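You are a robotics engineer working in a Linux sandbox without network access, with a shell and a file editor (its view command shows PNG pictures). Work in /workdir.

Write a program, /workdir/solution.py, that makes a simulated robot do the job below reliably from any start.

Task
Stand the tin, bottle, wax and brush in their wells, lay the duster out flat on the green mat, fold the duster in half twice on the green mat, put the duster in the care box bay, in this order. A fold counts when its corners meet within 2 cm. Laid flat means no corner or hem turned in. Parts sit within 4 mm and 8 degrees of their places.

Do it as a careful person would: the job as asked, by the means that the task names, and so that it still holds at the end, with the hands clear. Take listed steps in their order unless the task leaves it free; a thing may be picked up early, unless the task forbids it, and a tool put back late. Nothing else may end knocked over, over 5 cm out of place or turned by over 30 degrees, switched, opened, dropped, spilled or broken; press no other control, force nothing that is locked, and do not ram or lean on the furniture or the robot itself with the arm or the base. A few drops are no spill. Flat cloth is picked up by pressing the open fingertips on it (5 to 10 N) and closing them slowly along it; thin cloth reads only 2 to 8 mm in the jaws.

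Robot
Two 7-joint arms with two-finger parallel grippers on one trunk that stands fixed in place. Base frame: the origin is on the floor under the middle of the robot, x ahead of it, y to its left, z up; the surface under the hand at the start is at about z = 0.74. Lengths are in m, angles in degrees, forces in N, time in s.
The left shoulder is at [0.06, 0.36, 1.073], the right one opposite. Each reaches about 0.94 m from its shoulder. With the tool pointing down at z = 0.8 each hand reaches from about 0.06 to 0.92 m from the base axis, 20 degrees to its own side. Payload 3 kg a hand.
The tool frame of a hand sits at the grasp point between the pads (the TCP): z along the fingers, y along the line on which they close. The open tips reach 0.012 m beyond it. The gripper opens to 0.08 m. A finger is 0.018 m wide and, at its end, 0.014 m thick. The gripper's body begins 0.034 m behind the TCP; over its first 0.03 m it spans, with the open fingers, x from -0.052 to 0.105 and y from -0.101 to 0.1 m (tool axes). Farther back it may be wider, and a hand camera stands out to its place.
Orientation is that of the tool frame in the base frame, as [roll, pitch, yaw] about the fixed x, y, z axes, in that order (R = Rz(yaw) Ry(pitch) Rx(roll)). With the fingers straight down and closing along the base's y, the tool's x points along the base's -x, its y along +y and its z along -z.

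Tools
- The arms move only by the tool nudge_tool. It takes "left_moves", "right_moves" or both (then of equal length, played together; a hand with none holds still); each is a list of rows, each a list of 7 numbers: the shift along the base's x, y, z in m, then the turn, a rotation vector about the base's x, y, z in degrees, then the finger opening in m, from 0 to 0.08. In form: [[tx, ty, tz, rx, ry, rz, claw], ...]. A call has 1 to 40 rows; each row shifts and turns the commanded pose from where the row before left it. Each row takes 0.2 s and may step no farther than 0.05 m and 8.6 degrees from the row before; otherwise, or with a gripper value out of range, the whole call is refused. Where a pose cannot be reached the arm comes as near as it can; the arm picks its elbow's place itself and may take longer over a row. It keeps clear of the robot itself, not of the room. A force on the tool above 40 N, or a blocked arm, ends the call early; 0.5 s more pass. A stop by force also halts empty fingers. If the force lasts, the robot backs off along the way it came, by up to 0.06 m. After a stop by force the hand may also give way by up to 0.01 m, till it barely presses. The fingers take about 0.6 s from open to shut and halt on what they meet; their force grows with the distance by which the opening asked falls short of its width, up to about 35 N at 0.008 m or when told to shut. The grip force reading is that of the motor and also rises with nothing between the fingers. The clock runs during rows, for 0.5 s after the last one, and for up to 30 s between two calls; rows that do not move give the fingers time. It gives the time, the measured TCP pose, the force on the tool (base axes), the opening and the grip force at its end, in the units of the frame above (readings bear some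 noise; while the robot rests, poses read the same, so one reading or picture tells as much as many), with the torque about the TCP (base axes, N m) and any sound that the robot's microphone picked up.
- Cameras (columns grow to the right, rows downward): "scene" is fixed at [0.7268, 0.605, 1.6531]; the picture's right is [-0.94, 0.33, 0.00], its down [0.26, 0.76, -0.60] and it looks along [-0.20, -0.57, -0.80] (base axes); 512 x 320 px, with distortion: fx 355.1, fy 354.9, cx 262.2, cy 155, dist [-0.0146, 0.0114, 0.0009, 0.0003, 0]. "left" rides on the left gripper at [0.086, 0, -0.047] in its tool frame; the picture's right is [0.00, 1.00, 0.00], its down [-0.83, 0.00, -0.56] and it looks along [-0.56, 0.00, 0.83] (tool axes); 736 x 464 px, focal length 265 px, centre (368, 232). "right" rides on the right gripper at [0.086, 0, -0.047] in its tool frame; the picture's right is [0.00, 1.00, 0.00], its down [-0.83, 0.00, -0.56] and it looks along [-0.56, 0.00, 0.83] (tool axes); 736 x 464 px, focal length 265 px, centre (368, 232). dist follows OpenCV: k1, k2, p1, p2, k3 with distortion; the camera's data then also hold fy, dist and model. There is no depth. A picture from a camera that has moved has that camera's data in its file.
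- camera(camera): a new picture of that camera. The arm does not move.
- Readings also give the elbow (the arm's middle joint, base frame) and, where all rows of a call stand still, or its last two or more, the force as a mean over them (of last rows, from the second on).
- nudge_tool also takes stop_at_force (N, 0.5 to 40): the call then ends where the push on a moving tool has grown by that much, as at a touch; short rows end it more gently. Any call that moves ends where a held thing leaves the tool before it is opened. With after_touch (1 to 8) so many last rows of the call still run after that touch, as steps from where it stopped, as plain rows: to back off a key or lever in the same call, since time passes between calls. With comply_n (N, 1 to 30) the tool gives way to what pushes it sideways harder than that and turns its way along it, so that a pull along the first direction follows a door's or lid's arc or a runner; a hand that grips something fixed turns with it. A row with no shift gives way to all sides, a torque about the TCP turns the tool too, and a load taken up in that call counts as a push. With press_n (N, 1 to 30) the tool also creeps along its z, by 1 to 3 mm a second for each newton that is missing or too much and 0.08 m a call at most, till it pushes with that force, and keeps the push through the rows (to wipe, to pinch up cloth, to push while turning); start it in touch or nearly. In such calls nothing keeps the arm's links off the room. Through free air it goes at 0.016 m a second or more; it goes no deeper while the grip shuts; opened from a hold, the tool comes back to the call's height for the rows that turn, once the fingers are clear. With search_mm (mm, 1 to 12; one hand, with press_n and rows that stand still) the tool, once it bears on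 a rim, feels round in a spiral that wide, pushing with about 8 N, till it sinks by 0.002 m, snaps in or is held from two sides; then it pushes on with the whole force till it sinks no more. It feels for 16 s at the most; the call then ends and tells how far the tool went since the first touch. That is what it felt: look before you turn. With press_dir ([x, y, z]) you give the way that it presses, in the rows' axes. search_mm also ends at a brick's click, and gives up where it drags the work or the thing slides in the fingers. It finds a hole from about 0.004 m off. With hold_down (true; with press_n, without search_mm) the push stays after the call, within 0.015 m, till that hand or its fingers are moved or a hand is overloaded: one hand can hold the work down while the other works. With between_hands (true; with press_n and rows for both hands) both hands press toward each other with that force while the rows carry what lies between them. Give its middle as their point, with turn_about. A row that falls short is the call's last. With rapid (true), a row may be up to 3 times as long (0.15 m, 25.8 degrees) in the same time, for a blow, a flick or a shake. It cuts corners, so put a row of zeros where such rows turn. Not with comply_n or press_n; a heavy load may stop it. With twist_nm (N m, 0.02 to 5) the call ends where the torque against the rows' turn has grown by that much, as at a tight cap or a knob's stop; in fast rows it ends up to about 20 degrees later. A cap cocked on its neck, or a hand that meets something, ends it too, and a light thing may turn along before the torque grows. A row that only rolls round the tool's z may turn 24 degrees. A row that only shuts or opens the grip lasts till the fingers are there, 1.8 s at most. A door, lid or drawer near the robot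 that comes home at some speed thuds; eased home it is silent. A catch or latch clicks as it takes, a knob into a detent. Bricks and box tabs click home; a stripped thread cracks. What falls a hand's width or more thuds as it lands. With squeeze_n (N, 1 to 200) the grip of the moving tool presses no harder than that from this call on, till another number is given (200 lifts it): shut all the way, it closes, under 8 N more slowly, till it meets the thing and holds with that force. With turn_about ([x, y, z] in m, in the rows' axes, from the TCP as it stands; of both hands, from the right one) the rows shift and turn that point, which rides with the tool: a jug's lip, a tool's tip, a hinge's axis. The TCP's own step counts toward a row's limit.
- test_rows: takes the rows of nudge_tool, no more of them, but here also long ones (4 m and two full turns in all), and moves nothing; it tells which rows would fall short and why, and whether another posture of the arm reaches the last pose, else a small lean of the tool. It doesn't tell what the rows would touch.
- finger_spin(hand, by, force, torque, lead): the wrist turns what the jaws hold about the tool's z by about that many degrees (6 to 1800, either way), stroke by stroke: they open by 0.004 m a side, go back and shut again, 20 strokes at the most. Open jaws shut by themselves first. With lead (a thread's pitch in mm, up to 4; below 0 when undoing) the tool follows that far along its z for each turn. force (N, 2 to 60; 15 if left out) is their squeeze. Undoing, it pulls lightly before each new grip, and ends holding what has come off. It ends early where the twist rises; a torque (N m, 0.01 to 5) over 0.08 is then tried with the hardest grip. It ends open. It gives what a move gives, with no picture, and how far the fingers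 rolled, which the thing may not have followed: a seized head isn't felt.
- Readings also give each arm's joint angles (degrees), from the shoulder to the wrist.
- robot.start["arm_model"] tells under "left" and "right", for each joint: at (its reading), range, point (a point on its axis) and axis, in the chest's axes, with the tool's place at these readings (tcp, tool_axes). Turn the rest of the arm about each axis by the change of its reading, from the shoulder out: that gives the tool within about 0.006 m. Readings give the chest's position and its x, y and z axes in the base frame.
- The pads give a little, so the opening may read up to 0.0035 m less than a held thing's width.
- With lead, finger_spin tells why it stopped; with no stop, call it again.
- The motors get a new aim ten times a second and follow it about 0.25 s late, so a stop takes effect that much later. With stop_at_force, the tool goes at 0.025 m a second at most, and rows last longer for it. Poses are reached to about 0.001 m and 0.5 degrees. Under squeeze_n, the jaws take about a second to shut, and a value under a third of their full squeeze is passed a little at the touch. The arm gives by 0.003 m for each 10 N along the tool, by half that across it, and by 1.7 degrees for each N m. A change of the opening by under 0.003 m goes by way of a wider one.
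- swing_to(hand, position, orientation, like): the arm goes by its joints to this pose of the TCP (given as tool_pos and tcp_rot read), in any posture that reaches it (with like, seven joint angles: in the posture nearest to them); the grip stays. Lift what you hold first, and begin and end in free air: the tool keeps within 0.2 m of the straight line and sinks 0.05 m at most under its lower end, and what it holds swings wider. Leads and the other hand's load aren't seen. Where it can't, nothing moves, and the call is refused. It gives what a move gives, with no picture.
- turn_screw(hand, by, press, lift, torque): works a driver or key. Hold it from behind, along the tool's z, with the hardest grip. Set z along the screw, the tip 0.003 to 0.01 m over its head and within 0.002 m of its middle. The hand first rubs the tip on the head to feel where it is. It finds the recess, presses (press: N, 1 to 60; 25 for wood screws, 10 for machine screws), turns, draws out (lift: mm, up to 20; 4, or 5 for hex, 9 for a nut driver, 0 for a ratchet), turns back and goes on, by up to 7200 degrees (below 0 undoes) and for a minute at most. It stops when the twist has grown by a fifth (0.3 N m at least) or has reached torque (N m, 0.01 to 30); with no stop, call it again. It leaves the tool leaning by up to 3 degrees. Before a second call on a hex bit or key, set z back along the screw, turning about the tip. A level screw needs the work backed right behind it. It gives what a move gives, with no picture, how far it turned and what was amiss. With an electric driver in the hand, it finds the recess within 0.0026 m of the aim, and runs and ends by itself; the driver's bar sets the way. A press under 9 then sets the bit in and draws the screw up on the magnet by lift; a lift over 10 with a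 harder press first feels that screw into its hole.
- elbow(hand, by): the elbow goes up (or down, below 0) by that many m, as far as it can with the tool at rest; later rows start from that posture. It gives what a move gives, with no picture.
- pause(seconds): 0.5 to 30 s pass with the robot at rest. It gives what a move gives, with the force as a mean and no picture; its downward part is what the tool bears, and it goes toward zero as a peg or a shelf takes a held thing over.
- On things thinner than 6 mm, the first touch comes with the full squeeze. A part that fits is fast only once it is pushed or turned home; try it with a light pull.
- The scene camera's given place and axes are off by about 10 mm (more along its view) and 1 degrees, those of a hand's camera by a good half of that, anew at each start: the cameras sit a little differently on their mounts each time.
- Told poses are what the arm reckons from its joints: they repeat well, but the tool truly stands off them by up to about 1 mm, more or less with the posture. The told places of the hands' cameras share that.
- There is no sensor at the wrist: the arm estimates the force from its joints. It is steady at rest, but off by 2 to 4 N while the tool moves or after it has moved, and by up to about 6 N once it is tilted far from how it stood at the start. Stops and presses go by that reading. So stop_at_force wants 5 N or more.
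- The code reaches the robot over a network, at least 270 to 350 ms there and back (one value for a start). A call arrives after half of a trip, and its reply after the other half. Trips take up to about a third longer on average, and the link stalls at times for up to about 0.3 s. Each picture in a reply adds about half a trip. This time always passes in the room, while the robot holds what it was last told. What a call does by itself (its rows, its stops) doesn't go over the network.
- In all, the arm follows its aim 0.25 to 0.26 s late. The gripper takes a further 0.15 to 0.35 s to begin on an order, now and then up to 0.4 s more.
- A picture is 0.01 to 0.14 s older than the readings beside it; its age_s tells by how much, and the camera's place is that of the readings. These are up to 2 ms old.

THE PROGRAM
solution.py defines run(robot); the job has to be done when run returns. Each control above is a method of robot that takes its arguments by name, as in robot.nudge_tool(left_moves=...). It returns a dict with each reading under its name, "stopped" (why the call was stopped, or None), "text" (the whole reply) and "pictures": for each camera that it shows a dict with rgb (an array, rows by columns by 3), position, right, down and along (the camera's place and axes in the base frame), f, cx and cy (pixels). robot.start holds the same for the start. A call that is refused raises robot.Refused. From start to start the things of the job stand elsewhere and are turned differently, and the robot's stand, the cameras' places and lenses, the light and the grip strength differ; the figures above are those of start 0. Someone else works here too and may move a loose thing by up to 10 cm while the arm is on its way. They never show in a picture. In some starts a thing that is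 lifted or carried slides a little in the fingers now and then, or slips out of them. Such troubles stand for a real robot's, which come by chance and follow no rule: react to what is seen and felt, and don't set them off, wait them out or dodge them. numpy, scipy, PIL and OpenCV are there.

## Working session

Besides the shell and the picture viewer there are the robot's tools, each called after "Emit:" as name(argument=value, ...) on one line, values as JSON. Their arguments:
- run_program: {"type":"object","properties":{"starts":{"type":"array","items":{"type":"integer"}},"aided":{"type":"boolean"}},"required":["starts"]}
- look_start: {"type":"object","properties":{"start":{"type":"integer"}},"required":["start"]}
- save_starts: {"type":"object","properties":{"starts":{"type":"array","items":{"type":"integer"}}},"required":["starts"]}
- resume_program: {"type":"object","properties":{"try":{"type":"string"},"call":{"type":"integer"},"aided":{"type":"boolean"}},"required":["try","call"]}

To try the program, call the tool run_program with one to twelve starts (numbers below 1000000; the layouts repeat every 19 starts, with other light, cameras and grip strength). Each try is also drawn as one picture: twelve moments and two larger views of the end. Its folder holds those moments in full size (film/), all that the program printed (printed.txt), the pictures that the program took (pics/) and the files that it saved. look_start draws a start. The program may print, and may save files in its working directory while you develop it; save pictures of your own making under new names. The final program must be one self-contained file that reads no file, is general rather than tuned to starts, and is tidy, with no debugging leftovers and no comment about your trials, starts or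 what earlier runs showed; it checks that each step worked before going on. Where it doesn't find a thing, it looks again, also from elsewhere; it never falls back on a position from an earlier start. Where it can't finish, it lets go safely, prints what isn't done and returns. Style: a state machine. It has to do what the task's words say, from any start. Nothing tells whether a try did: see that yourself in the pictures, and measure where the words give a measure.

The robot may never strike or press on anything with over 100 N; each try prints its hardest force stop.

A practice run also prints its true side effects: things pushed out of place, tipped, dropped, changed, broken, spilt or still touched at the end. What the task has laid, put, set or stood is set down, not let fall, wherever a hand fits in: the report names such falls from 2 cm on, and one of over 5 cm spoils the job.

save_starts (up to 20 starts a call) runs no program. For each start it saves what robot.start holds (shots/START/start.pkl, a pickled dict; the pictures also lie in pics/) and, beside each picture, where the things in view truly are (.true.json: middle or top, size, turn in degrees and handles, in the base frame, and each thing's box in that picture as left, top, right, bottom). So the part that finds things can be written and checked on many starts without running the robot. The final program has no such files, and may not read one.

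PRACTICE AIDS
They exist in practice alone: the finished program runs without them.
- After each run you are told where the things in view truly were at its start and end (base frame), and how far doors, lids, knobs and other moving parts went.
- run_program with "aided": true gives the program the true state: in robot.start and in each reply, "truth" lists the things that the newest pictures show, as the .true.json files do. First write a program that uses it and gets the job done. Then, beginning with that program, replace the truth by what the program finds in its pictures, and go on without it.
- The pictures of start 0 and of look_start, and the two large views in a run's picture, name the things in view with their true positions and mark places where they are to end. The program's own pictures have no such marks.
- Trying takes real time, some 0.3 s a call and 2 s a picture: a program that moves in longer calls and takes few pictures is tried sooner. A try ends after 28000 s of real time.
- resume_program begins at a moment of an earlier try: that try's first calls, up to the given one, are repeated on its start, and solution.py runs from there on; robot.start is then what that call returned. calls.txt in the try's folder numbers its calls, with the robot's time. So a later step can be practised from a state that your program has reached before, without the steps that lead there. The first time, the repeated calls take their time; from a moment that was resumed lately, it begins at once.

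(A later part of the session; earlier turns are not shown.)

```bash
cd /workdir; cat src/i_job.py src/devbase.py src/f_outline.py
```

```text
# ------------------------------------------------------------------ the job

MOST_SETBACKS, MOST_LAYINGS = 40, 40


class Job:
    """The state machine: each state does one step, and gives the state that comes next."""

    def __init__(self, robot):
        self.robot, self.arms = robot, Arms(robot)
        self.bench = Bench(robot, self.arms)
        self.cloth = Cloth(self.bench)
        self.spreading, self.folding = Spreading(self.cloth), Folding(self.cloth)
        self.seating = None
        self.folds, self.stowed = 0, False
        self.setbacks = self.layings = 0
        self.cycles = 0  # DEV

    def run(self):
        state = self.survey
        while state:
            if time.time() - self.robot.t0 > V.get('real', 1e9) and state == self.spread_duster: return  # DEV
            try:
                state = state()
            except (Setback, self.robot.Refused) as trouble:
                print(f"Setback: {trouble}")
                log('SETBACK', trouble)  # DEV
                self.setbacks += 1
                if self.setbacks >= V.get('setbacks', 99): return  # DEV
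                state = self.recover if self.setbacks < MOST_SETBACKS else self.give_up
                if self.setbacks > MOST_SETBACKS + 2:
                    state = self.report

    def survey(self):
        if V.get('exp'): restore(self.bench, V['run']); exec(open('/workdir/src/' + V['exp']).read(), {**globals(), 'job': self, 'A': self.arms, 'C': self.cloth, 'F': self.folding, 'robot': self.robot}); return None  # DEV
        if V.get('run'): restore(self.bench, V['run']); self.folds = V.get('folds', 0); self.bench.seated = set(PARTS); return self.judge_duster  # DEV
        self.bench.survey(self.setbacks)
        if V.get('skip'): self.bench.seated = set(PARTS); self.bench.parts = {}; return self.judge_duster  # DEV
        return self.choose_part

    def review(self):
        if V.get('skip'): return self.finish if self.stowed else self.judge_duster  # DEV
        self.bench.overview(self.setbacks)
        return self.choose_part

    def choose_part(self):
        for name, part in PARTS.items():
            if name not in self.bench.seated:
                if name not in self.bench.parts:
                    raise Setback(f"the {name} is not in sight")
                self.seating = Seating(self.bench, part)
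                return self.pick_part
        if V.get('parts'): return self.finish  # DEV
        return self.finish if self.stowed else self.judge_duster

    def pick_part(self):
        self.seating.pick()
        return self.carry_part

    def carry_part(self):
        self.seating.carry()
        return self.seat_part

    def seat_part(self):
        self.seating.set_down()
        return self.review

    def judge_duster(self):
        """Look at the duster, and go on from how it truly lies."""
        self.cloth.look()
        folding = self.folding
        if self.folds == 2 and self.cloth.outline.area < 0.4 * SQUARE ** 2:
            if ground_level(self.bench.box, self.cloth.outline.middle) > TABLE_Z:
                return self.check_bay
            folding.corner_height()  # DEV
            return self.stow_duster if folding.lies_folded(2) else self.unfold_duster
        self.folds = min(self.folds, 1)
        if self.folds == 1 and folding.lies_folded(1):
            return self.fold_again
        if self.folds and V.get('once'): return None  # DEV
        self.folds = 0
        if folding.lies_folded(0):
            return self.fold_once if folding.lies_on_mat() else self.slide_duster
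        return self.spread_duster

    def unfold_duster(self):
        log('ACT unfold')  # DEV
        self.cycles += 1  # DEV
        if self.cycles >= V.get('cycles', 99): return None  # DEV
        self.folds = 0
        self.spreading.unfold()
        return self.judge_duster

    def slide_duster(self):
        log('ACT slide')  # DEV
        self.layings += 1
        if self.layings >= V.get('layings', 99): return None  # DEV
        self.spreading.slide()
        return self.judge_duster

    def spread_duster(self):
        if self.layings >= V.get('layings', 99): return None  # DEV
        if self.layings == MOST_LAYINGS:
            return self.give_up
        self.layings += 1
        self.spreading.step()
        return self.judge_duster

    def fold_once(self):
        log('ACT fold1')  # DEV
        if V.get('nofold'): return None  # DEV
        holds = self.folding.first_holds()
        if holds is None:
            return self.spread_duster
        self.folding.fold_once(holds)
        self.folds = 1
        return self.judge_duster

    def fold_again(self):
        log('ACT fold2')  # DEV
        self.folding.fold_again()
        self.folds = 2
        return self.judge_duster

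    def stow_duster(self):
        log('ACT stow')  # DEV
        if V.get('nostow'): return None  # DEV
        return self.check_bay if self.folding.stow() else self.judge_duster

    def check_bay(self):
        self.cloth.look(placed(self.bench.box, BAY_MIDDLE - [0.04, 0, 0]))
        self.folding.corner_height()  # DEV
        log('in bay', self.folding.lies_in_bay(), (self.cloth.outline.middle - placed(self.bench.box, BAY_MIDDLE)) * 1000)  # DEV
        if not (self.folding.lies_folded(2) and self.folding.lies_in_bay()) or V.get('force'):
            return self.unfold_duster
        self.stowed = True
        return self.review

    def recover(self):
        """Set down what the hands hold, and lift them clear for a new look."""
        self.free_hands()
        return self.survey if self.bench.mat is None else self.review

    def free_hands(self):
        if self.seating:
            self.seating.put_back()
        self.cloth.put_down()
        low = {h: raised(pose, 0.07) for h, pose in self.arms.aim.items() if pose.p[2] < 0.85}
        if low:
            self.arms.feel(low, step=0.02)

    def give_up(self):
        self.free_hands()
        return self.finish

    def finish(self):
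        self.arms.park(*HANDS)
        return self.report

    def report(self):
        undone = [f"the {name} is not in its well" for name in PARTS if name not in self.bench.seated]
        if not self.stowed:
            undone += [f"the duster has {self.folds} of its 2 folds and is not stowed in the bay"]
        print("Not done: " + "; ".join(undone) if undone else "The job is done.")


def run(robot):
    robot = Spy(robot); V.update(variant() if robot.start['t'] < 1 else pop_variant())  # DEV
    Job(robot).run()


import os, re, time, pickle
def log(*a):
    with open('log.txt','a') as f: f.write(' '.join(str(np.round(x,4).tolist()) if isinstance(x,(np.ndarray,float)) else str(x) for x in a)+'\n')
def start_no(): return int(re.findall(r'start(\d+)',os.getcwd())[-1])
class Spy:
    def __init__(s,robot):
        s.r=robot; s.start=robot.start; s.Refused=robot.Refused; s.n=0; s.last=robot.start; s.truth={}; s.note(robot.start); s.t0=time.time()
    def note(s,o):
        for t in o.get('truth',[]): s.truth[t['name']]=t
    def __getattr__(s,name):
        def f(**k):
            o=getattr(s.r,name)(**k); s.n+=1; s.note(o)
            if name=='camera':
                d=s.truth.get('duster')
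                import glob
                fs=sorted(glob.glob('pics/*.png'))
                log(f"#{s.n} pic {os.path.basename(fs[-1]) if fs else ''}")
                if fs:
                    with open('shots.pkl','ab') as g: pickle.dump(dict(file=fs[-1],n=s.n,truth=dict(s.truth),now=[t['name'] for t in o.get('truth',[])],jaw=s.last.get(k['camera']+'_width',0.08)),g)
            elif name=='test_rows':
                if 'short' in o['text']: log(f"#{s.n} test",o['text'][:200])
            else:
                s.last=o
                for h in HANDS:
                    if h+'_moves' in k or name!='nudge_tool':
                        log(f"#{s.n} t={o['t']} r={time.time()-s.t0:.0f} {h} {o[h+'_tool_pos']} rot {o[h+'_tcp_rot']} F {o[h+'_ft_force']} w {o[h+'_width']} q {[round(x) for x in o[h+'_joint angles']]}",{a:b for a,b in k.items() if 'moves' not in a} or '',o['stopped'] or '')
            return o
        return f

TN={'tin':'dubbin tin','bottle':'oil bottle','wax':'wax block','brush':'horsehair brush'}
def off_truth(robot,part,pose):
    t=robot.truth.get(TN[part.name])
    if pose is None or t is None: return None if pose is None else np.round(pose.p,4).tolist()
    c=placed(pose,part.middle); return 'ERR',np.round((c-t['centre'])*1e3,1).tolist()+([] if part.is_round else [round(wrap(bearing(pose.R[:,0])-t['yaw']-90,180),1)])+([] if pose.R[2,2]>0.9 else ['LYING'])
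def log_cloth(robot):
    d=robot.truth.get('duster')
    if d:
        c=np.array(d['own_corners']); D=np.linalg.norm(c[:,None]-c,axis=2)*1e3
        log('   TRUE',d['lies_open'],d['own_corners'],'top',d['top_z'],'' if np.sort(D.ravel())[7]>60 else f'all {D.max():.0f}' if D.max()<100 else f'pairs {np.sort(D.ravel())[4:8:2].round()}')
def dev_pic(robot,c): robot.camera(camera=c)
def restore(B,d):
    B.errors,B.casts,mat,box=pickle.load(open(f'/workdir/runs/{d}/cal.dev','rb')); B.mat,B.box=Pose(*mat),Pose(*box)
def pop_variant():
    L=open('/workdir/queue.txt').read().strip().split('\n'); open('/workdir/queue.txt','w').write('\n'.join(L[1:])+'\n'); log('VARIANT',L[0]); print(L[0]); return {**dict(skip=1,setbacks=1,layings=0),**eval('dict('+L[0]+')')}
def variant():
    L=eval(open('/workdir/variants.txt').read()); v={**L.get('all',{}),**L.get(start_no(),{})}; log('VARIANT',v); return v


# ------------------------------------------------------------------ the duster's outline

SQUARE = 0.298
# `arms` point from the corner along its two edges, `runs` tell how far these go on straight.
Corner = namedtuple("Corner", "p angle arms runs blunt")


def left_of(v):
    return np.cross(UP, v)


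def crossing(a, u, b, v):
    """Where the level line through a along u meets the one through b along v."""
    return a + u * ((b - a) @ left_of(v)) / (u @ left_of(v))


class Outline:
    """The edge of the duster as a camera sees it on the table: points, anticlockwise."""

    GAP = 0.0015

    def __init__(self, view, middle, half):
        chart = Chart(middle, half, 0.001)
        blue, seen = chart.draw(view, view.blueness())
        contours = cv2.findContours(np.uint8((blue > 0) & seen), cv2.RETR_EXTERNAL,
                                    cv2.CHAIN_APPROX_NONE)[0]
        contour = max(contours, key=cv2.contourArea, default=None)
        self.area = 0 if contour is None else cv2.contourArea(contour) * chart.cell ** 2
        if self.area < 0.0004:
            raise Setback("the duster is not in sight")
        pixels = contour[::-1 if cv2.contourArea(contour, True) > 0 else 1, 0]
        cut = ~ndimage.binary_erosion(seen, iterations=3)[pixels[:, 1], pixels[:, 0]]
        ring = ndimage.gaussian_filter1d(chart.place(pixels), 1.2, axis=0, mode="wrap")
        length = np.r_[0, np.cumsum(np.linalg.norm(np.diff(ring, axis=0), axis=1))]
        at = np.arange(0, length[-1], self.GAP)
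        self.points = np.stack([np.interp(at, length, c) for c in ring.T], 1)
        self.true = np.interp(at, length, cut) == 0
        self.whole, self.eye = self.true.all(), view.eye.p
        moments = cv2.moments(contour)
        self.middle = chart.place(np.array([moments["m10"], moments["m01"]]) / moments["m00"])

    def corners(self):
        """The places where the edge turns outwards by more than 50 degrees, in their order."""
        ahead, behind = (np.roll(self.points, k, 0) - self.points for k in (-14, 14))
        angles = np.degrees(np.arctan2(np.cross(ahead, behind)[:, 2], (ahead * behind).sum(1))) % 360
        angles = angles + 1e-6 * np.arange(len(angles))
        tips = (angles == ndimage.minimum_filter1d(angles, 25, mode="wrap")) & (angles < 130)
        return [self._corner(k) for k in np.nonzero(tips & self.true)[0]]

    def _corner(self, k):
        tip, lines = self.points[k], []
        for way in (1, -1):
            arm = self.points[(k + way * np.arange(5, 215)) % len(self.points)]
            for end in range(12, len(arm)):
                chord = arm[end] - arm[0]
                if abs((arm[:end] - arm[0]) @ left_of(unit(chord))).max() > 0.003 + 0.015 * norm(chord):
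                    break
            start = arm[:min(40, max(12, end - 5))]
            along = np.linalg.svd(start - start.mean(0), full_matrices=False)[2][0]
            along *= np.sign(along @ (arm[11] - arm[0]))
            lines.append((start.mean(0), along, norm(arm[end] - tip)))
        (a, u, _), (b, v, _) = lines
        angle = (bearing(v) - bearing(u)) % 360
        p = crossing(a, u, b, v) if 60 < angle < 120 else tip
        return Corner(p, angle, (u, v), (lines[0][2], lines[1][2]), norm(p - tip))

    def tips(self):
        """The points of the edge that stand out farthest in some direction."""
        hull = cv2.approxPolyDP(cv2.convexHull(np.float32(self.points[:, :2])), 0.008, True)[:, 0]
        return [self.nearest(at_height(p, self.middle[2])) for p in hull]

    def depth(self, p):
        """How far inside the edge a point lies."""
        return cv2.pointPolygonTest(np.float32(self.points[:, :2] * 1000), tuple(1000 * p[:2]), True) / 1000

    def nearest(self, p):
        return self.points[np.argmin(np.linalg.norm(self.points - p, axis=1))]

    def jut(self, tip):
        """From the mean of the edge round a tip to the tip: the longer, the sharper it is."""
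        k = np.argmin(np.linalg.norm(self.points - tip, axis=1))
        return self.points[k] - self.points[np.arange(k - 30, k + 31) % len(self.points)].mean(0)

    def quadrangle(self):
        """Corners of four lines that are fitted to the edge, anticlockwise from near left."""
        ring = np.c_[cv2.boxPoints(cv2.minAreaRect(np.float32(self.points[:, :2]))), self.points[:4, 2]]
        ring = ring[np.argsort([(bearing(p - ring.mean(0)) - 90) % 360 for p in ring])]
        sides = []
        for a, b in zip(ring, np.roll(ring, -1, 0)):
            along, across = unit(b - a), left_of(unit(b - a))
            s, t = (self.points - a) @ along, (self.points - a) @ across
            own = (abs(s - norm(b - a) / 2) < norm(b - a) / 2 - 0.015) & (t < 0.03)
            slope, offset = np.polyfit(s[own], t[own], 1) if own.sum() > 10 else (0, 0)
            sides.append((a + offset * across, unit(along + slope * across)))
        return np.array([crossing(*sides[k - 1], *sides[k]) for k in range(4)])

    def sides(self):
        """The lengths of the quadrangle's near, right, far and left sides."""
        ring = self.quadrangle()
        return np.linalg.norm(ring - np.roll(ring, -1, 0), axis=1)

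    def shift_to(self, other, spot, shift=np.zeros(3), radius=0.045):
        """How far the edge near a spot has to move to lie on that of another outline."""
        near = self.points[np.linalg.norm((self.points - spot)[:, :2], axis=1) < radius]
        edge = other.points[other.true]
        if len(near) == 0 or len(edge) == 0:
            return shift, np.inf
        tree = cKDTree(edge)
        for _ in range(30):
            distance, nearest = tree.query(near + shift)
            weights = 1 / (1 + (distance / max(2 * np.median(distance), 0.002)) ** 2) ** 2
            shift = shift + np.average(edge[nearest] - near - shift, 0, weights)
        return at_height(shift, 0), np.median(distance)

    def correction(self, close, spot):
        """How far the edge near a spot is from where this outline has it, told by a closer one.

        An edge that stands up from the table shows in different places from the two cameras.
        """
        if norm((self.nearest(spot) - spot)[:2]) > 0.04:
            return np.zeros(3)
        shift, misfit = self.shift_to(close, spot)
        slant, close_slant = (at_height(spot - o.eye, 0) / (o.eye - spot)[2] for o in (self, close))
        apart = close_slant - slant
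        height = np.clip(shift @ apart / (apart @ apart + 0.02), 0, 0.03)
        log('correction', shift * 1000, misfit * 1000, height * 1000)  # DEV
        if misfit > 0.008 or norm(shift - height * apart) > 0.022:
            raise Setback("the duster is not where it was")
        return shift - height * close_slant


def is_square(corner, slack=12):
    return abs(corner.angle - 90) < slack and min(corner.runs) > 0.035 and corner.blunt < 0.008
```

```bash
cd /workdir; cat src/g_seat.py src/e_plan.py
```

```text
# ------------------------------------------------------------------ looking round

SEEN, SEATED = 0.27, 0.15
WELL_DEPTH = INSERT_Z - FLOOR_Z
SUNK = {name: part.sunk(WELL_DEPTH) for name, part in PARTS.items()}
STANDING, LEVEL = [0.002, 0.002, 0.001, 0.2, 0.2, 0.4], [0.002, 0.002, 1e-5, 0.001, 0.001, 0.4]
ASIDE = [(0, 0, 0), (0.06, 0.08, -0.03), (0.02, -0.1, 0), (0, 0.12, 0.02), (0.08, -0.05, -0.05)]


class Bench:
    """What the cameras have told of the things on the table."""

    def __init__(self, robot, arms):
        self.robot, self.arms = robot, arms
        self.errors = {h: np.zeros(6) for h in HANDS}
        self.casts = dict.fromkeys(HANDS)
        self.mat = self.box = None
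        self.parts, self.seated = {}, set()
        self.duster = cKDTree([(0, 0)])

    def picture(self, hand):
        picture = self.robot.camera(camera=hand)["pictures"][hand]
        pickle.dump((self.errors, self.casts, self.mat and tuple(self.mat), self.box and tuple(self.box)), open('cal.dev', 'wb'))  # DEV
        return View(picture, self.arms.width(hand), self.errors[hand], self.casts[hand])

    def look(self, hand, pose):
        """A picture from an empty hand at this pose, or as near to it as the arm comes."""
        self.arms.park(OTHER[hand])
        way = self.arms.overhead(**{hand: pose})
        stopped = self.arms.feel(way[0], {**way[1], hand + "_jaw": 0.08}, way[2], still(hand))
        if stopped:
            raise Setback(stopped)
        return self.picture(hand)

    def survey(self, attempt):
        """Find the mat and the box, and by their lines how the cameras sit on the hands."""
        aside = np.array(ASIDE[attempt % len(ASIDE)])
        if attempt == 0:
            pictures = self.robot.start["pictures"]
        else:
            self.arms.park(*HANDS)
            pictures = {c: self.robot.camera(camera=c)["pictures"][c] for c in (*HANDS, "scene")}
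        views = {h: [View(pictures[h], self.arms.width(h))] for h in HANDS}
        score, mat = find_mat([View(pictures["scene"]), *views["left"], *views["right"]])
        spot = aside + (mat.p if score > 0.4 else BENCH_MIDDLE)
        for offset, *angles in (((-0.03, 0.12, 0), 90, 25, 0.36), ((-0.09, 0, 0), 180, 0, 0.4)):
            views["right"].append(self.look("right", eye_pose(spot + offset, *angles)))
        score, box = find_box(views["left"] + views["right"])
        spot = aside + (box.p if score > 0.3 else BENCH_MIDDLE + [0, 0.2, 0])
        for offset, *angles in (((-0.1, -0.08, 0), -90, 25, 0.34), ((-0.14, -0.03, 0), 180, 0, 0.38)):
            views["left"].append(self.look("left", eye_pose(spot + offset, *angles)))
        both = views["left"] + views["right"]
        (mat_score, mat), (box_score, box) = find_mat(both), find_box(both)
        if mat_score < 0.5 or box_score < 0.3:
            raise Setback("the mat or the box is not in sight")
        mat, box, errors, share = calibrate(views, mat, box)
        log('survey', mat_score, box_score, share, mat.p, box.p, bearing(box.R[:, 0]))  # DEV
        if share < 0.55:
            raise Setback("the outlines of the mat and the box are not clear")
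        self.mat, self.box, self.errors = mat, box, errors
        self.casts = {h: views[h][-1].cast for h in HANDS}
        views = {h: [view.corrected(errors[h]) for view in views[h]] for h in HANDS}
        self.note_parts(views["left"][1:] + views["right"][2:])

    def overview(self, attempt):
        """Look over the table from above, and bring the places of the things up to date."""
        spot = self.box.p + [-0.13, -0.08, 0] + ASIDE[attempt % len(ASIDE)]
        view = self.look("left", eye_pose(spot, 180, 0, 0.42))
        box, share = fit_box([view], self.box, LEVEL, (4, 2))
        log('overview', share, (box.p - self.box.p) * 1000)  # DEV
        if share < 0.4:
            self.survey(attempt + 1)
        else:
            self.move_box(level_pose(*box.p[:2], bearing(box.R[:, 0])))
            self.note_parts([view])

    def move_box(self, box):
        self.box = box
        self.parts.update({name: well_pose(box, name) for name in self.seated})

    def note_parts(self, views):
        chart = Chart(at_height(self.mat.p, TABLE_Z + 0.015), 0.36, 0.005)
        self.duster = cKDTree(np.vstack([
            chart.points[chart.merge(views, lambda v: v.blueness()) > 0.03][:, :2], (0, 0)]))
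        for name, part in PARTS.items():
            in_well = self.in_well(name, views)
            if name in self.seated and in_well > SEATED:
                continue
            pose, sure = self.parts.pop(name, None), 0
            if pose is not None and name not in self.seated:
                pose, sure = part.fit(views, pose, SLIDING, (4, 2))
            if sure < part.sure:
                pose, sure = find_part(part, views, self.box, (self.mat.p + self.box.p) / 2, 0.48)
            log('noted', name, sure, off_truth(self.robot, part, pose))  # DEV
            self.seated.discard(name)
            if in_well > max(SEATED, sure - 0.1):
                self.parts[name] = well_pose(self.box, name)
                self.seated.add(name)
            elif sure > SEEN:
                self.parts[name] = pose

    def in_well(self, name, views):
        """How sure it is that the part stands in its well."""
        well = well_pose(self.box, name)
        pose, sure = SUNK[name].fit(views, well, SLIDING / 4, (4, 2))
        log('seated?', name, sure, (pose.p - well.p) * 1000, off_truth(self.robot, PARTS[name], well))  # DEV
        return sure if norm(pose.p - well.p) < 0.004 else 0.0


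# ------------------------------------------------------------------ standing a part in its well

class Seating:
    """Takes one part to its well, or first to the bay where no single grip will do."""

    def __init__(self, bench, part):
        self.bench, self.arms, self.part = bench, bench.arms, part
        self.transfer = self.planner = self.held = None
        self.to_well = True

    def plan(self):
        bench, part, before = self.bench, self.part, self.transfer
        self.planner, pose = Planner(bench.box, bench.parts, bench.duster), bench.parts[part.name]
        for righting in (None, 180, 70, 0):
            self.to_well = righting is None
            transfers = (self.planner.to_well(part, pose) if self.to_well
                         else self.planner.to_bay(part, pose, righting))
            if before:
                transfers.sort(key=lambda t: t.cost + (t.hand != before.hand)
                               + norm(turn_of(t.pick.R @ before.pick.R.T)) / 60)
            for transfer in transfers[:12]:
                route = self.planner.route(part, transfer, transfer.place)
                if route and (righting != 180 or self.planner.to_well(part, transfer.goal)):
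                    self.arms.park(OTHER[transfer.hand])
                    way = [*self.arms.overhead(**{transfer.hand: transfer.pick}),
                           *[{transfer.hand: pose} for pose in route]]
                    if self.arms.can_follow(*way):
                        self.transfer = transfer
                        log('plan', part.name, self.to_well, transfer.hand, transfer.cost, [(unwound_yaw(transfer.hand, p)[1], norm(tilt_and_yaw(p.R)[0])) for p in (transfer.pick, transfer.place)])  # DEV
                        return
        raise Setback(f"no grip is open on the {part.name}")

    def pick(self):
        """Look at the part from just above until it stays where it is, and grip it."""
        bench, arms, part = self.bench, self.arms, self.part
        self.plan()
        for _ in range(5):
            expected, before = bench.parts[part.name], self.transfer
            view = bench.look(before.hand, raised(before.pick, 0.07))
            pose, sure = find_part(part, [view], bench.box, expected.p, 0.15)
            log('close', part.name, sure, off_truth(bench.robot, part, pose))  # DEV
            if sure < SEEN:
                raise Setback(f"the {part.name} is not where it was")
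            bench.parts[part.name] = pose
            self.plan()
            if self.transfer.hand == before.hand and norm(self.transfer.pick.p - before.pick.p) < 0.015:
                break
        hand, pick, width = self.transfer.hand, self.transfer.pick, self.transfer.width
        arms.move({hand: raised(pick, 0.06), hand + "_jaw": width + 0.014}, still(hand))
        if arms.feel({hand: pick}, step=0.01, stop_at_force=9):
            raise Setback(f"the hand met something over the {part.name}")
        arms.move({hand + "_jaw": 0}, still(hand))
        self.held = chain(inverse(self.transfer.place), self.transfer.goal)
        if not -0.006 < arms.width(hand) - width < 0.004:
            raise Setback(f"the {part.name} is not squarely in the jaws")

    def carry(self):
        hand = self.transfer.hand
        route = self.planner.route(self.part, self.transfer, self.transfer.place)
        if route is None:
            raise Setback(f"no way is open for the {self.part.name}")
        self.arms.move(*[{hand: pose} for pose in route[:-1]], still(hand), step=0.03)

    def sight(self):
        """The tool pose that stands the part at its goal, from one picture of the part and the box."""
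        bench, part, hand = self.bench, self.part, self.transfer.hand
        if self.arms.width(hand) < self.transfer.width / 2:
            raise Setback(f"the {part.name} has slipped out of the jaws")
        view, now = bench.picture(hand), self.arms.pose(hand)
        x, y, z = now.R.T
        slides = np.array([[*0.003 * x, 0, 0, 0], [*0.003 * z, 0, 0, 0], [0, 0, 0, *4 * y],
                           [*0.0007 * y, 0, 0, 0], [0, 0, 0, *0.5 * x], [0, 0, 0, *0.5 * z]])
        pose, sure = max((part.fit([view], chain(now, self.held), slides, reaches, 0.45)
                          for reaches in ((5, 3, 2), (16, 10, 5, 3, 2))), key=lambda fit: fit[1])
        for name in (*bench.seated, part.name):
            view.hide(placed(pose if name == part.name else bench.parts[name], PARTS[name].corners))
        box, share = fit_box([view], bench.box, STANDING, (8, 5, 3, 2))
        log('sight', part.name, sure, off_truth(bench.robot, part, pose), 'slid', (pose.p - chain(now, self.held).p) * 1000, turn_of(pose.R @ chain(now, self.held).R.T), 'box', share, (well_pose(box, part.name).p - well_pose(bench.box, part.name).p) * 1000)  # DEV
        if sure > SEEN:
            self.held = chain(inverse(now), pose)
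        if share < 0.35:
            raise Setback("the box is not where it was")
        goal = chain(box, chain(inverse(self.planner.box), self.transfer.goal))
        bench.move_box(level_pose(*box.p[:2], bearing(box.R[:, 0])))
        return chain(Pose(goal.p, self.transfer.goal.R), inverse(self.held))

    def set_down(self):
        arms, hand = self.arms, self.transfer.hand
        place = self.sight()
        for attempt in range(4):
            arms.move({hand: Pose(at_height(place.p, arms.aim[hand].p[2]), place.R)},
                      {hand: raised(place, WELL_DEPTH + 0.007)}, still(hand), step=0.02)
            place = self.sight()
            lowest = self.planner.release_pose(place, self.transfer.width)
            arms.move({hand: raised(place, WELL_DEPTH + 0.004)}, still(hand))
            arms.feel({hand: lowest}, step=0.003, stop_at_force=7)
            log('inserted', (arms.pose(hand).p - place.p) * 1000, (lowest.p - place.p) * 1000)  # DEV
            if self.to_well and arms.pose(hand).p[2] > place.p[2] + 0.008:
                arms.feel(still(hand), press_n=8, search_mm=5, press_dir=[0, 0, -1])
                log('searched', (arms.pose(hand).p - place.p) * 1000, arms.reading['text'][:300])  # DEV
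            if not self.to_well or arms.pose(hand).p[2] < place.p[2] + 0.008:
                break
            arms.move({hand: raised(arms.aim[hand], 0.008)})
        else:
            raise Setback(f"the {self.part.name} does not go into its well")
        self.let_go()
        self.bench.parts[self.part.name] = self.transfer.goal
        if self.to_well:
            if self.bench.in_well(self.part.name, [self.bench.picture(hand)]) < SEATED:
                raise Setback(f"the {self.part.name} does not sit in its well")
            self.bench.seated.add(self.part.name)

    def let_go(self):
        arms, hand = self.arms, self.transfer.hand
        arms.move({hand + "_jaw": max(self.transfer.width, arms.width(hand)) + RELEASE_GAP}, still(hand))
        self.held = None
        arms.move({hand: raised(arms.aim[hand], 0.03), "step": 0.01},
                  {hand: raised(arms.aim[hand], 0.07)}, still(hand))

    def put_back(self):
        """Set a part that is still in the jaws down where it was picked up."""
        if self.held is None:
            return
        arms, hand, pick = self.arms, self.transfer.hand, self.transfer.pick
        if arms.width(hand) > 0.005 and norm(arms.aim[hand].p - pick.p) > 0.01:
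            above = arms.overhead(**{hand: raised(pick, 0.025)})
            arms.feel(*above, step=0.03)
            arms.feel({hand: pick}, step=0.005, stop_at_force=7)
        self.let_go()


# ------------------------------------------------------------------ planning a transfer

Obstacle = namedtuple("Obstacle", "pose half is_round")
Transfer = namedtuple("Transfer", "cost hand pick place goal width")
CARRY_Z = 0.78
RELEASE_GAP = 0.006


def lattice(low, high, counts):
    return np.array(list(itertools.product(*map(np.linspace, low, high, counts))))


HAND_BODY = np.vstack([lattice((-0.021, -0.101, -0.036), (0.021, 0.101, -0.036), (3, 15, 1)),
                       lattice((-0.027, -0.101, -0.1), (0.027, 0.101, -0.056), (2, 15, 3)),
                       lattice((-0.052, -0.02, -0.074), (-0.035, 0.02, -0.034), (2, 3, 3)),
                       lattice((0.072, -0.018, -0.07), (0.105, 0.018, -0.034), (2, 3, 2)),
                       lattice((0.035, 0, -0.075), (0.06, 0, -0.075), (3, 1, 1))])
FINGER = np.vstack([lattice((-0.009, 0, -0.006), (0.009, 0.014, 0.012), (3, 3, 3)),
                    lattice((-0.011, 0.006, -0.034), (0.011, 0.026, -0.02), (2, 3, 2))])


def hand_points(jaw):
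    finger = FINGER + [0, jaw / 2, 0]
    return np.vstack([finger, finger * [1, -1, 1], HAND_BODY])


def arm_balls(hand, pose):
    """Centres of balls of 0.058 m radius that hold the wrist and the forearm."""
    wrist = wrist_of(hand, pose)
    return np.vstack([placed(pose, [(0, 0, -0.15), (0, 0, -WRIST_TO_TCP)]),
                      np.linspace(wrist, elbow_of(hand, wrist), 9)[:6]])


def gap_to(obstacles, points):
    """Least distance from the points to the table and the obstacles, below zero inside."""
    points = points.reshape(-1, 3)
    gap = points[:, 2].min() - TABLE_Z
    for pose, half, is_round in obstacles:
        local = abs((points - pose.p) @ pose.R)
        if is_round:
            local[:, 0], local[:, 1] = np.hypot(local[:, 0], local[:, 1]), 0
        out = local - half
        gap = min(gap, (np.linalg.norm(np.maximum(out, 0), axis=1) + np.minimum(out.max(1), 0)).min())
    return gap


def part_obstacles(part, pose):
    return [Obstacle(Pose(placed(pose, (solid.min(0) + solid.max(0)) / 2), pose.R),
                     np.ptp(solid, axis=0) / 2, part.is_round) for solid in part.solids]


def box_obstacles(box):
    x, y = BOX_HALF
    blocks = [((-x, -y, 0), (x, y, FLOOR_Z)), ((INSERT_X, -y, 0), (x, y, INSERT_Z)),
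              ((-x, -y, 0), (BOX_WALL - x, y, RIM_Z)), ((x - BOX_WALL, -y, 0), (x, y, RIM_Z)),
              ((-x, -y, 0), (x, BOX_WALL - y, RIM_Z)), ((-x, y - BOX_WALL, 0), (x, y, RIM_Z))]
    return [Obstacle(Pose(placed(box, (low + high) / 2), box.R), (high - low) / 2, False)
            for low, high in np.array(blocks)]


def well_pose(box, name):
    return Pose(placed(box, (WELL_X, WELL_Y[name], FLOOR_Z)), box.R)


def spun(pose, yaws):
    return [Pose(pose.p, turn(yaw * UP) @ pose.R) for yaw in yaws]


def grips(part, pose):
    """Ways to grip a part with level jaws: the tool's pose, the width held, and a cost."""
    corners = placed(pose, part.corners)
    middle, top = placed(pose, part.middle), corners[:, 2].max()
    upright, lying = abs(pose.R[2, 2]) > 0.97, abs(pose.R[2, 2]) < 0.2
    level_axis = pose.R[:, 0] if upright else pose.R[:, 2]
    step = 15 if upright and part.is_round else 90 if upright or lying else 180
    leans = (15, 0, -15, -25, -35, -42, -48) if upright else (45, 24, 12, 0, -20, -35, -46, -55, -70)
    if part.name == "bottle":
        middle = placed(pose, 0.05 * UP if upright else 0.042 * UP)
    for yaw, lean in itertools.product(bearing(level_axis) + np.arange(0, 360, step), leans):
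        R = tool(yaw, lean)
        width, length = np.ptp(corners @ R[:, 1]), np.ptp(corners @ compass(yaw))
        tip = -(FINGER @ R[2]).min()
        z = top - (0.0115 if part.name == "tin" else 0.014) + tip
        if part.name == "bottle" or not upright:
            z = max(middle[2], corners[:, 2].min() + tip + 0.004)
        shifts = [0] if part.is_round or lean > -30 else [0, length / 2 - 0.011, length / 2 - 0.006]
        for shift in shifts if width < 0.066 else []:
            cost = (lean / 60) ** 2 + 20 * shift + 0.3 * (width > length + 0.002)
            yield Pose(at_height(middle + shift * compass(yaw), z), R), width, cost


class Planner:
    """Finds grips and routes that keep the hand and its load off the things round it."""

    def __init__(self, box, parts, duster):
        self.box, self.parts, self.duster = box, parts, duster

    def obstacles(self, but):
        return box_obstacles(self.box) + [o for name, pose in self.parts.items() if name != but
                                          for o in part_obstacles(PARTS[name], pose)]

    def on_duster(self, points):
        """Share of the points that may be in the heap of cloth."""
        points = points.reshape(-1, 3)
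        low = points[points[:, 2] < TABLE_Z + 0.05]
        return (self.duster.query(low[:, :2])[0] < 0.005).sum() / len(points)

    def standing_cost(self, hand, pose, jaw, obstacles):
        """Cost of bringing the hand straight down to a pose; infinite if that can't be done."""
        if not (within_reach(hand, pose) and within_reach(hand, raised(pose, 0.06))
                and pose.p[1] * SIDE[hand] > -0.3):
            return np.inf
        lifts = np.arange(0, 0.07, 0.012)[:, None, None] * UP
        points = placed(pose, hand_points(jaw))
        fingers, body = points[:2 * len(FINGER)], points[2 * len(FINGER):]
        gap = min(gap_to(obstacles, body + lifts), gap_to(obstacles, fingers + lifts) + 0.003,
                  gap_to(obstacles, arm_balls(hand, pose)) - 0.058)
        if gap < 0.0025:
            return np.inf
        return (150 * max(0, 0.009 - gap) + 40 * max(0, 0.02 - spare_reach(hand, pose))
                + 3 * self.on_duster(fingers))

    def release_pose(self, place, width):
        """The place pose, raised as far as the fingers need to clear the rim of the box."""
        fingers = placed(place, hand_points(width + RELEASE_GAP))[:2 * len(FINGER)]
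        for lift in np.arange(0, 0.0065, 0.001):
            if gap_to(box_obstacles(self.box), fingers + lift * UP) > 0.001:
                break
        return raised(place, lift)

    def transfers(self, part, pose, goals):
        """All ways to move a part to one of the goals in one grip, the best first."""
        obstacles, own = self.obstacles(part.name), part_obstacles(part, pose)
        found, known = [], {}
        for hand, (pick, width, cost) in itertools.product(HANDS, list(grips(part, pose))):
            cost += self.standing_cost(hand, pick, width + 0.014, obstacles)
            if cost == np.inf or gap_to(own, placed(pick, HAND_BODY)) < 0.003:
                continue
            for goal in goals:
                place = chain(goal, chain(inverse(pose), pick))
                key = (hand, *np.round(np.r_[place.p * 500, place.R.ravel() * 20]))
                if key not in known:
                    known[key] = self.standing_cost(hand, self.release_pose(place, width),
                                                    width + RELEASE_GAP, obstacles)
                if known[key] < np.inf:
                    twist = unwound_yaw(hand, place)[1] - unwound_yaw(hand, pick)[1]
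                    found.append(Transfer(cost + known[key] + (twist / 200) ** 2,
                                          hand, pick, place, goal, width))
        return sorted(found, key=lambda transfer: transfer.cost)

    def to_well(self, part, pose):
        yaws = range(0, 360, 15 if part.is_round else 180)
        return self.transfers(part, pose, spun(well_pose(self.box, part.name), yaws))

    def to_bay(self, part, pose, most):
        """Ways to set a part down in the bay for a new grip, righted by so many degrees at most."""
        axis = np.cross(pose.R[:, 2], UP)
        tilt = np.degrees(np.arctan2(norm(axis), pose.R[2, 2]))
        rest = turn(min(most, tilt) * (unit(axis) if norm(axis) > 0.05 else pose.R[:, 0])) @ pose.R
        goals, others = [], self.obstacles(part.name)[len(box_obstacles(self.box)):]
        for y in (0.0, -0.05, 0.05):
            spot = placed(self.box, BAY_MIDDLE + [0, y, 0])
            if gap_to(others, spot + 0.03 * UP) > 0.029:
                goals += [part.resting(spot, yaw, rest, spot[2]) for yaw in range(0, 360, 30)]
        return self.transfers(part, pose, goals)

    def route(self, part, transfer, end):
        """Way points from the pick to the end pose, low but clear of everything."""
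        hand, pick = transfer.hand, transfer.pick
        load = placed(chain(inverse(transfer.place), transfer.goal), part.points)
        points = np.vstack([load, hand_points(transfer.width)])
        obstacles, best = self.obstacles(part.name), (np.inf, None)
        detours = [None] + [BAY_MIDDLE + [x, y, 0] for x in (0, -0.1, -0.2) for y in (0, -0.1, 0.1)]

        def at_level(pose, z):
            return raised(pose, z - placed(pose, load)[:, 2].min())

        for z, detour in itertools.product((CARRY_Z, CARRY_Z + 0.015, CARRY_Z + 0.06), detours):
            way = [at_level(pick, z), at_level(end, z)]
            if detour is not None:
                halfway = blend(hand, *way, [0.5])[0]
                way.insert(1, at_level(Pose(placed(self.box, detour), halfway.R), z))
            poses = [p for a, b in zip(way, way[1:]) for p in blend(hand, a, b, np.linspace(0, 1, 20))]
            cloud = np.array([placed(p, points) for p in poses])
            gap = min(gap_to(obstacles, cloud), gap_to(
                obstacles, np.array([arm_balls(hand, p) for p in poses])) - 0.058)
            cost = (sum(norm(b.p - a.p) for a, b in zip(way, way[1:])) + 20 * (z - CARRY_Z)
                    + 300 * max(0, 0.006 - gap) + 30 * max(0, 0.013 - gap)
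                    + 10 * self.on_duster(cloud[:, :len(load)]))
            if cost < best[0] and all(within_reach(hand, p) for p in poses):
                best = (cost, way + [end])
        return best[1]
```

```bash
cd /workdir; cat f2.py; cat show.sh; ls runs | tail -15; cat src/x3.py; grep -n -E 'ACT|SETB|TRUE|sides' runs/044_start49/log.txt | cut -c1-220 | tail -60
```

```text
# fold-2 analysis: corner offsets (mm) relative to the lower static corner at each stage
import sys,glob,re,numpy as np
for d in sorted(sum((glob.glob('runs/'+g) for g in sys.argv[1].split(',')),[]),key=lambda d:(d[:8],int(d.split('start')[1]))):
    L=open(d+'/log.txt').read().split('\n')
    for i,l in enumerate(L):
        if l.startswith('ACT fold2'):
            before=next(x for x in L[i::-1] if 'TRUE' in x); st=[before]; info=[]; pic=''
            for x in L[i+1:]:
                if x.startswith(('ACT','SETB')): break
                if 'TRUE' in x: st.append(x)
                if x.startswith(('pinched','lifted','laid')): info.append(re.sub(r'(\.\d)\d+',r'\1',x.split('[')[1].split(']')[0]))
                if x.startswith('sides 2'): info.append(re.sub(r'(\.\d)\d+',r'\1',x[8:]))
                if ' pic ' in x: pic+=' '+x.split()[-1][:-10]
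            if len(st)<4: continue
            C=[np.array(eval(re.search(r'\[\[.*\]\]',x)[0]))*1e3 for x in st]
            mv=np.argsort(-C[0][:,1])[:2]; fx=np.argsort(-C[0][:,1])[2:]
            mv=mv[np.argsort(-C[0][mv,2])]; fx=fx[np.argsort(C[0][fx,2])]; o=[*fx,*mv]
            f=lambda a:' '.join('(%3d %3d %2d)'%tuple(v) for v in a)
            print(d[5:],pic,'|',' '.join(info)); ref=C[0][mv[1]]*[1,1,0]+[0,0,740]
            print('   before L3,L4',f(C[0][mv]-ref),' pinched',f(C[1][mv]-ref))
            ref=C[-1][fx[0]]*[1,1,0]+[0,0,740]
            print('   after L1..L4',f(C[-1][o]-ref),' max %d'%np.linalg.norm(C[-1][:,None]-C[-1],axis=2).max(),' laid L3,L4',f(C[2][mv]-ref))
#!/bin/bash
# show.sh run-glob : the log lines that are not robot calls (plus stopped calls)
for d in $(ls -d runs/$1 | sort -V); do echo "== $d"; grep -v '^#[0-9]* pic' $d/log.txt | grep -E -v '^#.*(\] +|\} )$' | sed -E 's/([0-9]\.[0-9]{3})[0-9]+/\1/g; s/, /,/g' | grep -E "${2:-.}" | cut -c1-${3:-200}; done
042_start8
042_start9
043_start17
044_start18
044_start38
044_start40
044_start43
044_start45
044_start46
044_start47
044_start48
044_start49
044_start50
044_start52
044_start54
def rel(msg):
    dev_pic(robot,'right'); c=np.array(robot.truth['duster']['own_corners']); log('STEP',msg,'w',round(A.width('right')*1e3,1),'z',round((A.pose('right').p[2]-.74)*1e3,1),((c-c0)*1e3).round().astype(int).tolist(),round(cdist(c,c).max()*1e3))
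def grip(p,out,J,lean,press,anchor,z=0.0045):
    global c0
    R=turn(lean*left_of(out))@tool(wrap(bearing(out)+90,180))
    pose=on_tiptoe(Pose(p,R),J,TABLE_Z+z)
    A.move(*A.overhead(right=raised(pose,0.05)),{'right_jaw':J,'rows':3})
    A.move({'right':raised(pose,0.012)},{'right':pose,'step':0.004},step=0.02)
    c0=np.array(robot.truth['duster']['own_corners'])
    opt=dict(press_n=press,press_dir=[0,0,-1]) if press else {}
    A.feel({'right':None,'rows':4},**opt); rel(f'pressed J{J} lean{lean} press{press} anchor{anchor}')
    s=A.aim['right']; n=int(J/0.004)
    for ks in (range(1,n//2+1),range(n//2+1,n+1)):
        A.feel(*[{'right':s.p-anchor*k/n*J/2*out+0.0003*(k%2)*left_of(out),'right_jaw':(1-k/n)*J} for k in ks],{'right':None,'rows':2},**opt); rel('closed')
    C.holds={'right':Hold(pose,Bite(J,0,4,0.001))}
def drag(way):
    for k,(p,yaw) in enumerate(way):
        C.carry([{'right':(p,yaw)}],0.025)
        if k in (0,len(way)-2): rel('drag')
    C.let_go(); rel('released')
C.look(); nl,nr,fr,fl=C.outline.quadrangle(); box=C.bench.box; bay=placed(box,BAY_MIDDLE); X,Y=box.R[:,0],box.R[:,1]
if V['kind']=='edge':
    J,g,lean,press,anchor=V['cfg']; out=unit(nl-nr); p=nl+V.get('ss',0.45)*(fl-nl)
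    grip(p+(g-J/2)*out,out,J,lean,press,anchor); L=0.155-(J-g); foot=bay-0.0775*Y-0.007*X; z=TABLE_Z+V.get('low',0.07); st=A.pose('right').p
    drag([(at_height(st+0.04*Y,z),0),(at_height(foot+0.02*Y,z),0),(at_height(foot+(L-0.02)*Y,z-0.01),0),(foot+(L+0.005)*Y+0.02*UP,0)])
else:
    J,inset,zz,press=V['cfg']; d=unit(fl-nr)
    grip(fl-inset*d,left_of(d),J,0,press,0,zz); z=TABLE_Z+V.get('low',0.07); st=A.pose('right').p; yaw=yaw_of(A.aim['right']); D=unit(X+Y)
    end=bay+(0.11-inset)*D
    drag([(at_height(st+0.03*d,z),yaw),(at_height(end-0.19*D,z),yaw),(at_height(end-0.04*D,z-0.01),yaw),(end+0.02*UP,yaw)])
C.look(placed(box,BAY_MIDDLE-[0.04,0,FLOOR_Z]))
256:sides 2 [-0.5042, 3.7574, 3.359, 1.5511] 1.0218 corner gaps [3, 3, 8, 2]
257:ACT stow
265:   TRUE 0.21 [[0.517, -0.315, 0.747], [0.517, -0.316, 0.741], [0.516, -0.322, 0.743], [0.512, -0.317, 0.746]] top 0.771 all 8
270:   TRUE 0.21 [[0.625, 0.071, 0.757], [0.613, 0.08, 0.748], [0.623, 0.072, 0.748], [0.623, 0.072, 0.753]] top 0.805 all 17
277:   TRUE 0.24 [[0.626, 0.071, 0.757], [0.613, 0.079, 0.748], [0.623, 0.072, 0.749], [0.622, 0.072, 0.753]] top 0.779 all 18
282:sides 2 [3.5283, 3.1045, -16.1378, -15.7076] 0.9083 corner gaps [4, 13, 5, -5]
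283:ACT unfold
292:   TRUE 0.23 [[0.629, 0.088, 0.752], [0.615, 0.086, 0.747], [0.625, 0.08, 0.748], [0.624, 0.08, 0.752]] top 0.776 all 15
302:   TRUE 0.36 [[0.578, -0.43, 0.741], [0.596, -0.243, 0.741], [0.564, -0.044, 0.742], [0.66, -0.239, 0.741]] top 0.773 
303:sides 0 [97.4285, -106.0747, -58.2021, -192.6511] 0.3399 corner gaps [23, 26, 25, 33]
304:ACT tip [0.5334, -0.146] [0.5622, -0.412] 0.299
318:   TRUE 0.32 [[0.559, -0.426, 0.741], [0.596, -0.243, 0.741], [0.54, -0.057, 0.743], [0.659, -0.237, 0.741]] top 0.779 
328:   TRUE 0.14 [[0.416, -0.337, 1.048], [0.391, -0.114, 0.952], [0.415, 0.073, 0.999], [0.425, -0.168, 0.869]] top 1.079 
340:   TRUE 0.59 [[0.745, -0.355, 0.742], [0.602, -0.146, 0.761], [0.678, 0.027, 0.772], [0.532, -0.205, 0.747]] top 0.772 
341:sides 0 [1.5884, -13.3557, 86.3361, -249.3209] 0.5745 corner gaps [13, 0, 9, -2]
342:ACT hem [0.6597, -0.0146] [0.5648, -0.1735] 0.511
355:SETBACK stopped in row 12 (left hand): the held thing left the tool; the commanded pose is now the measured one
368:   TRUE 0.58 [[0.755, -0.361, 0.746], [0.592, -0.138, 0.761], [0.674, 0.03, 0.773], [0.523, -0.19, 0.745]] top 0.773 
369:sides 0 [-2.1132, -9.7386, 82.0138, -234.3453] 0.5656 corner gaps [16, -3, 8, -4]
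370:ACT tip [0.5568, -0.2044] [0.7446, -0.3432] 0.318
384:   TRUE 0.57 [[0.748, -0.361, 0.741], [0.585, -0.148, 0.761], [0.659, 0.028, 0.773], [0.524, -0.2, 0.748]] top 0.773 
386:SETBACK the fingers did not take up the cloth
399:   TRUE 0.59 [[0.752, -0.361, 0.741], [0.586, -0.147, 0.761], [0.659, 0.028, 0.773], [0.519, -0.207, 0.746]] top 0.773 
400:sides 0 [-8.6884, -4.0772, 46.4342, -192.6632] 0.5685 corner gaps [14, 0, 11, 10]
401:ACT hem [0.6549, -0.0048] [0.5376, -0.1968] 0.479
415:   TRUE 0.54 [[0.746, -0.354, 0.741], [0.577, -0.142, 0.759], [0.653, 0.021, 0.763], [0.532, -0.206, 0.753]] top 0.763 
422:   TRUE 0.11 [[0.451, -0.292, 0.787], [0.41, -0.026, 0.808], [0.434, -0.018, 1.067], [0.444, -0.285, 1.063]] top 1.067 
436:   TRUE 0.94 [[0.513, -0.291, 0.741], [0.532, -0.004, 0.751], [0.819, -0.011, 0.746], [0.802, -0.292, 0.746]] top 0.755 
437:sides 0 [-13.4077, -2.984, -10.5762, -13.9634] 0.9318 corner gaps [1, 3, 6, 1]
438:ACT hem [0.5407, -0.0484] [0.5265, -0.261] 0.536
451:SETBACK stopped in row 12 (left hand): the held thing left the tool; the commanded pose is now the measured one
464:   TRUE 0.95 [[0.503, -0.287, 0.751], [0.521, -0.015, 0.765], [0.806, -0.007, 0.742], [0.789, -0.296, 0.746]] top 0.765 
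465:sides 0 [-15.2497, -10.5001, -0.8893, -14.4134] 0.9321 corner gaps [1, 0, 6, 5]
466:ACT tip [0.5296, -0.0401] [0.5207, -0.2587] 0.314
480:   TRUE 0.85 [[0.508, -0.278, 0.768], [0.533, -0.017, 0.768], [0.79, -0.001, 0.741], [0.773, -0.294, 0.746]] top 0.768 
490:   TRUE 0.09 [[0.414, -0.292, 1.077], [0.426, -0.018, 1.078], [0.416, -0.01, 0.785], [0.402, -0.295, 0.794]] top 1.078 
504:   TRUE 0.96 [[0.78, -0.294, 0.747], [0.773, -0.01, 0.741], [0.48, -0.008, 0.752], [0.494, -0.299, 0.753]] top 0.755 
505:sides 0 [-2.3147, -8.8359, -16.0535, -4.3334] 0.9476 corner gaps [2, 4, -2, 1]
506:ACT hem [0.4931, -0.0524] [0.5005, -0.2557] 0.536
520:   TRUE 0.92 [[0.764, -0.297, 0.748], [0.759, -0.006, 0.741], [0.474, -0.017, 0.757], [0.482, -0.285, 0.752]] top 0.757 
527:   TRUE 0.1 [[0.477, -0.307, 0.787], [0.439, -0.034, 0.766], [0.441, -0.008, 1.062], [0.427, -0.282, 1.064]] top 1.064 
541:   TRUE 0.99 [[0.515, -0.323, 0.746], [0.492, -0.031, 0.746], [0.786, -0.004, 0.742], [0.8, -0.295, 0.748]] top 0.754 
542:sides 0 [-6.9141, -5.3009, -2.8647, -3.1588] 0.9692 corner gaps [1, 0, 6, 3]
543:ACT fold1
557:   TRUE 0.89 [[0.532, -0.322, 0.744], [0.508, -0.029, 0.747], [0.769, -0.004, 0.742], [0.785, -0.297, 0.748]] top 0.764 
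564:   TRUE 0.08 [[0.659, -0.309, 0.765], [0.625, -0.023, 0.767], [0.649, -0.014, 0.766], [0.667, -0.303, 0.769]] top 0.913 pairs [11. 26.]
568:   TRUE 0.49 [[0.509, -0.301, 0.754], [0.507, -0.011, 0.756], [0.507, -0.005, 0.741], [0.516, -0.3, 0.751]] top 0.76 pairs [ 8. 16.]
577:   TRUE 0.51 [[0.509, -0.301, 0.754], [0.506, -0.011, 0.755], [0.506, -0.005, 0.741], [0.516, -0.3, 0.751]] top 0.757 pairs [ 8. 15.]
578:sides 1 [-2.0372, -3.3134, -4.4376, 0.2463] 0.9809 corner gaps [1, -1, 0, 1]
579:ACT fold2
587:   TRUE 0.48 [[0.509, -0.3, 0.754], [0.514, -0.028, 0.772], [0.52, -0.011, 0.759], [0.515, -0.299, 0.751]] top 0.772 pairs [ 7. 22.]
592:   TRUE 0.26 [[0.509, -0.3, 0.755], [0.543, -0.264, 0.745], [0.524, -0.257, 0.794], [0.516, -0.299, 0.752]] top 0.794 all 60
598:   TRUE 0.26 [[0.511, -0.302, 0.757], [0.545, -0.264, 0.743], [0.51, -0.294, 0.764], [0.516, -0.301, 0.752]] top 0.767 all 53
602:sides 2 [-0.3978, 2.0835, 1.5412, 0.7109] 1.0125 corner gaps [3, 2, 2, 3]
603:ACT stow
614:   TRUE 0.22 [[0.511, -0.297, 0.75], [0.548, -0.259, 0.743], [0.513, -0.287, 0.764], [0.514, -0.296, 0.747]] top 0.773 all 53
619:   TRUE 0.23 [[0.602, 0.065, 0.759], [0.64, 0.103, 0.749], [0.61, 0.08, 0.769], [0.604, 0.067, 0.756]] top 0.783 all 55
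625:   TRUE 0.25 [[0.602, 0.065, 0.76], [0.64, 0.103, 0.749], [0.61, 0.079, 0.767], [0.605, 0.067, 0.757]] top 0.779 all 55
630:sides 2 [-0.0309, 2.6132, -12.144, -17.0007] 0.9099 corner gaps [4, 4, 5, -5]
631:ACT unfold
```

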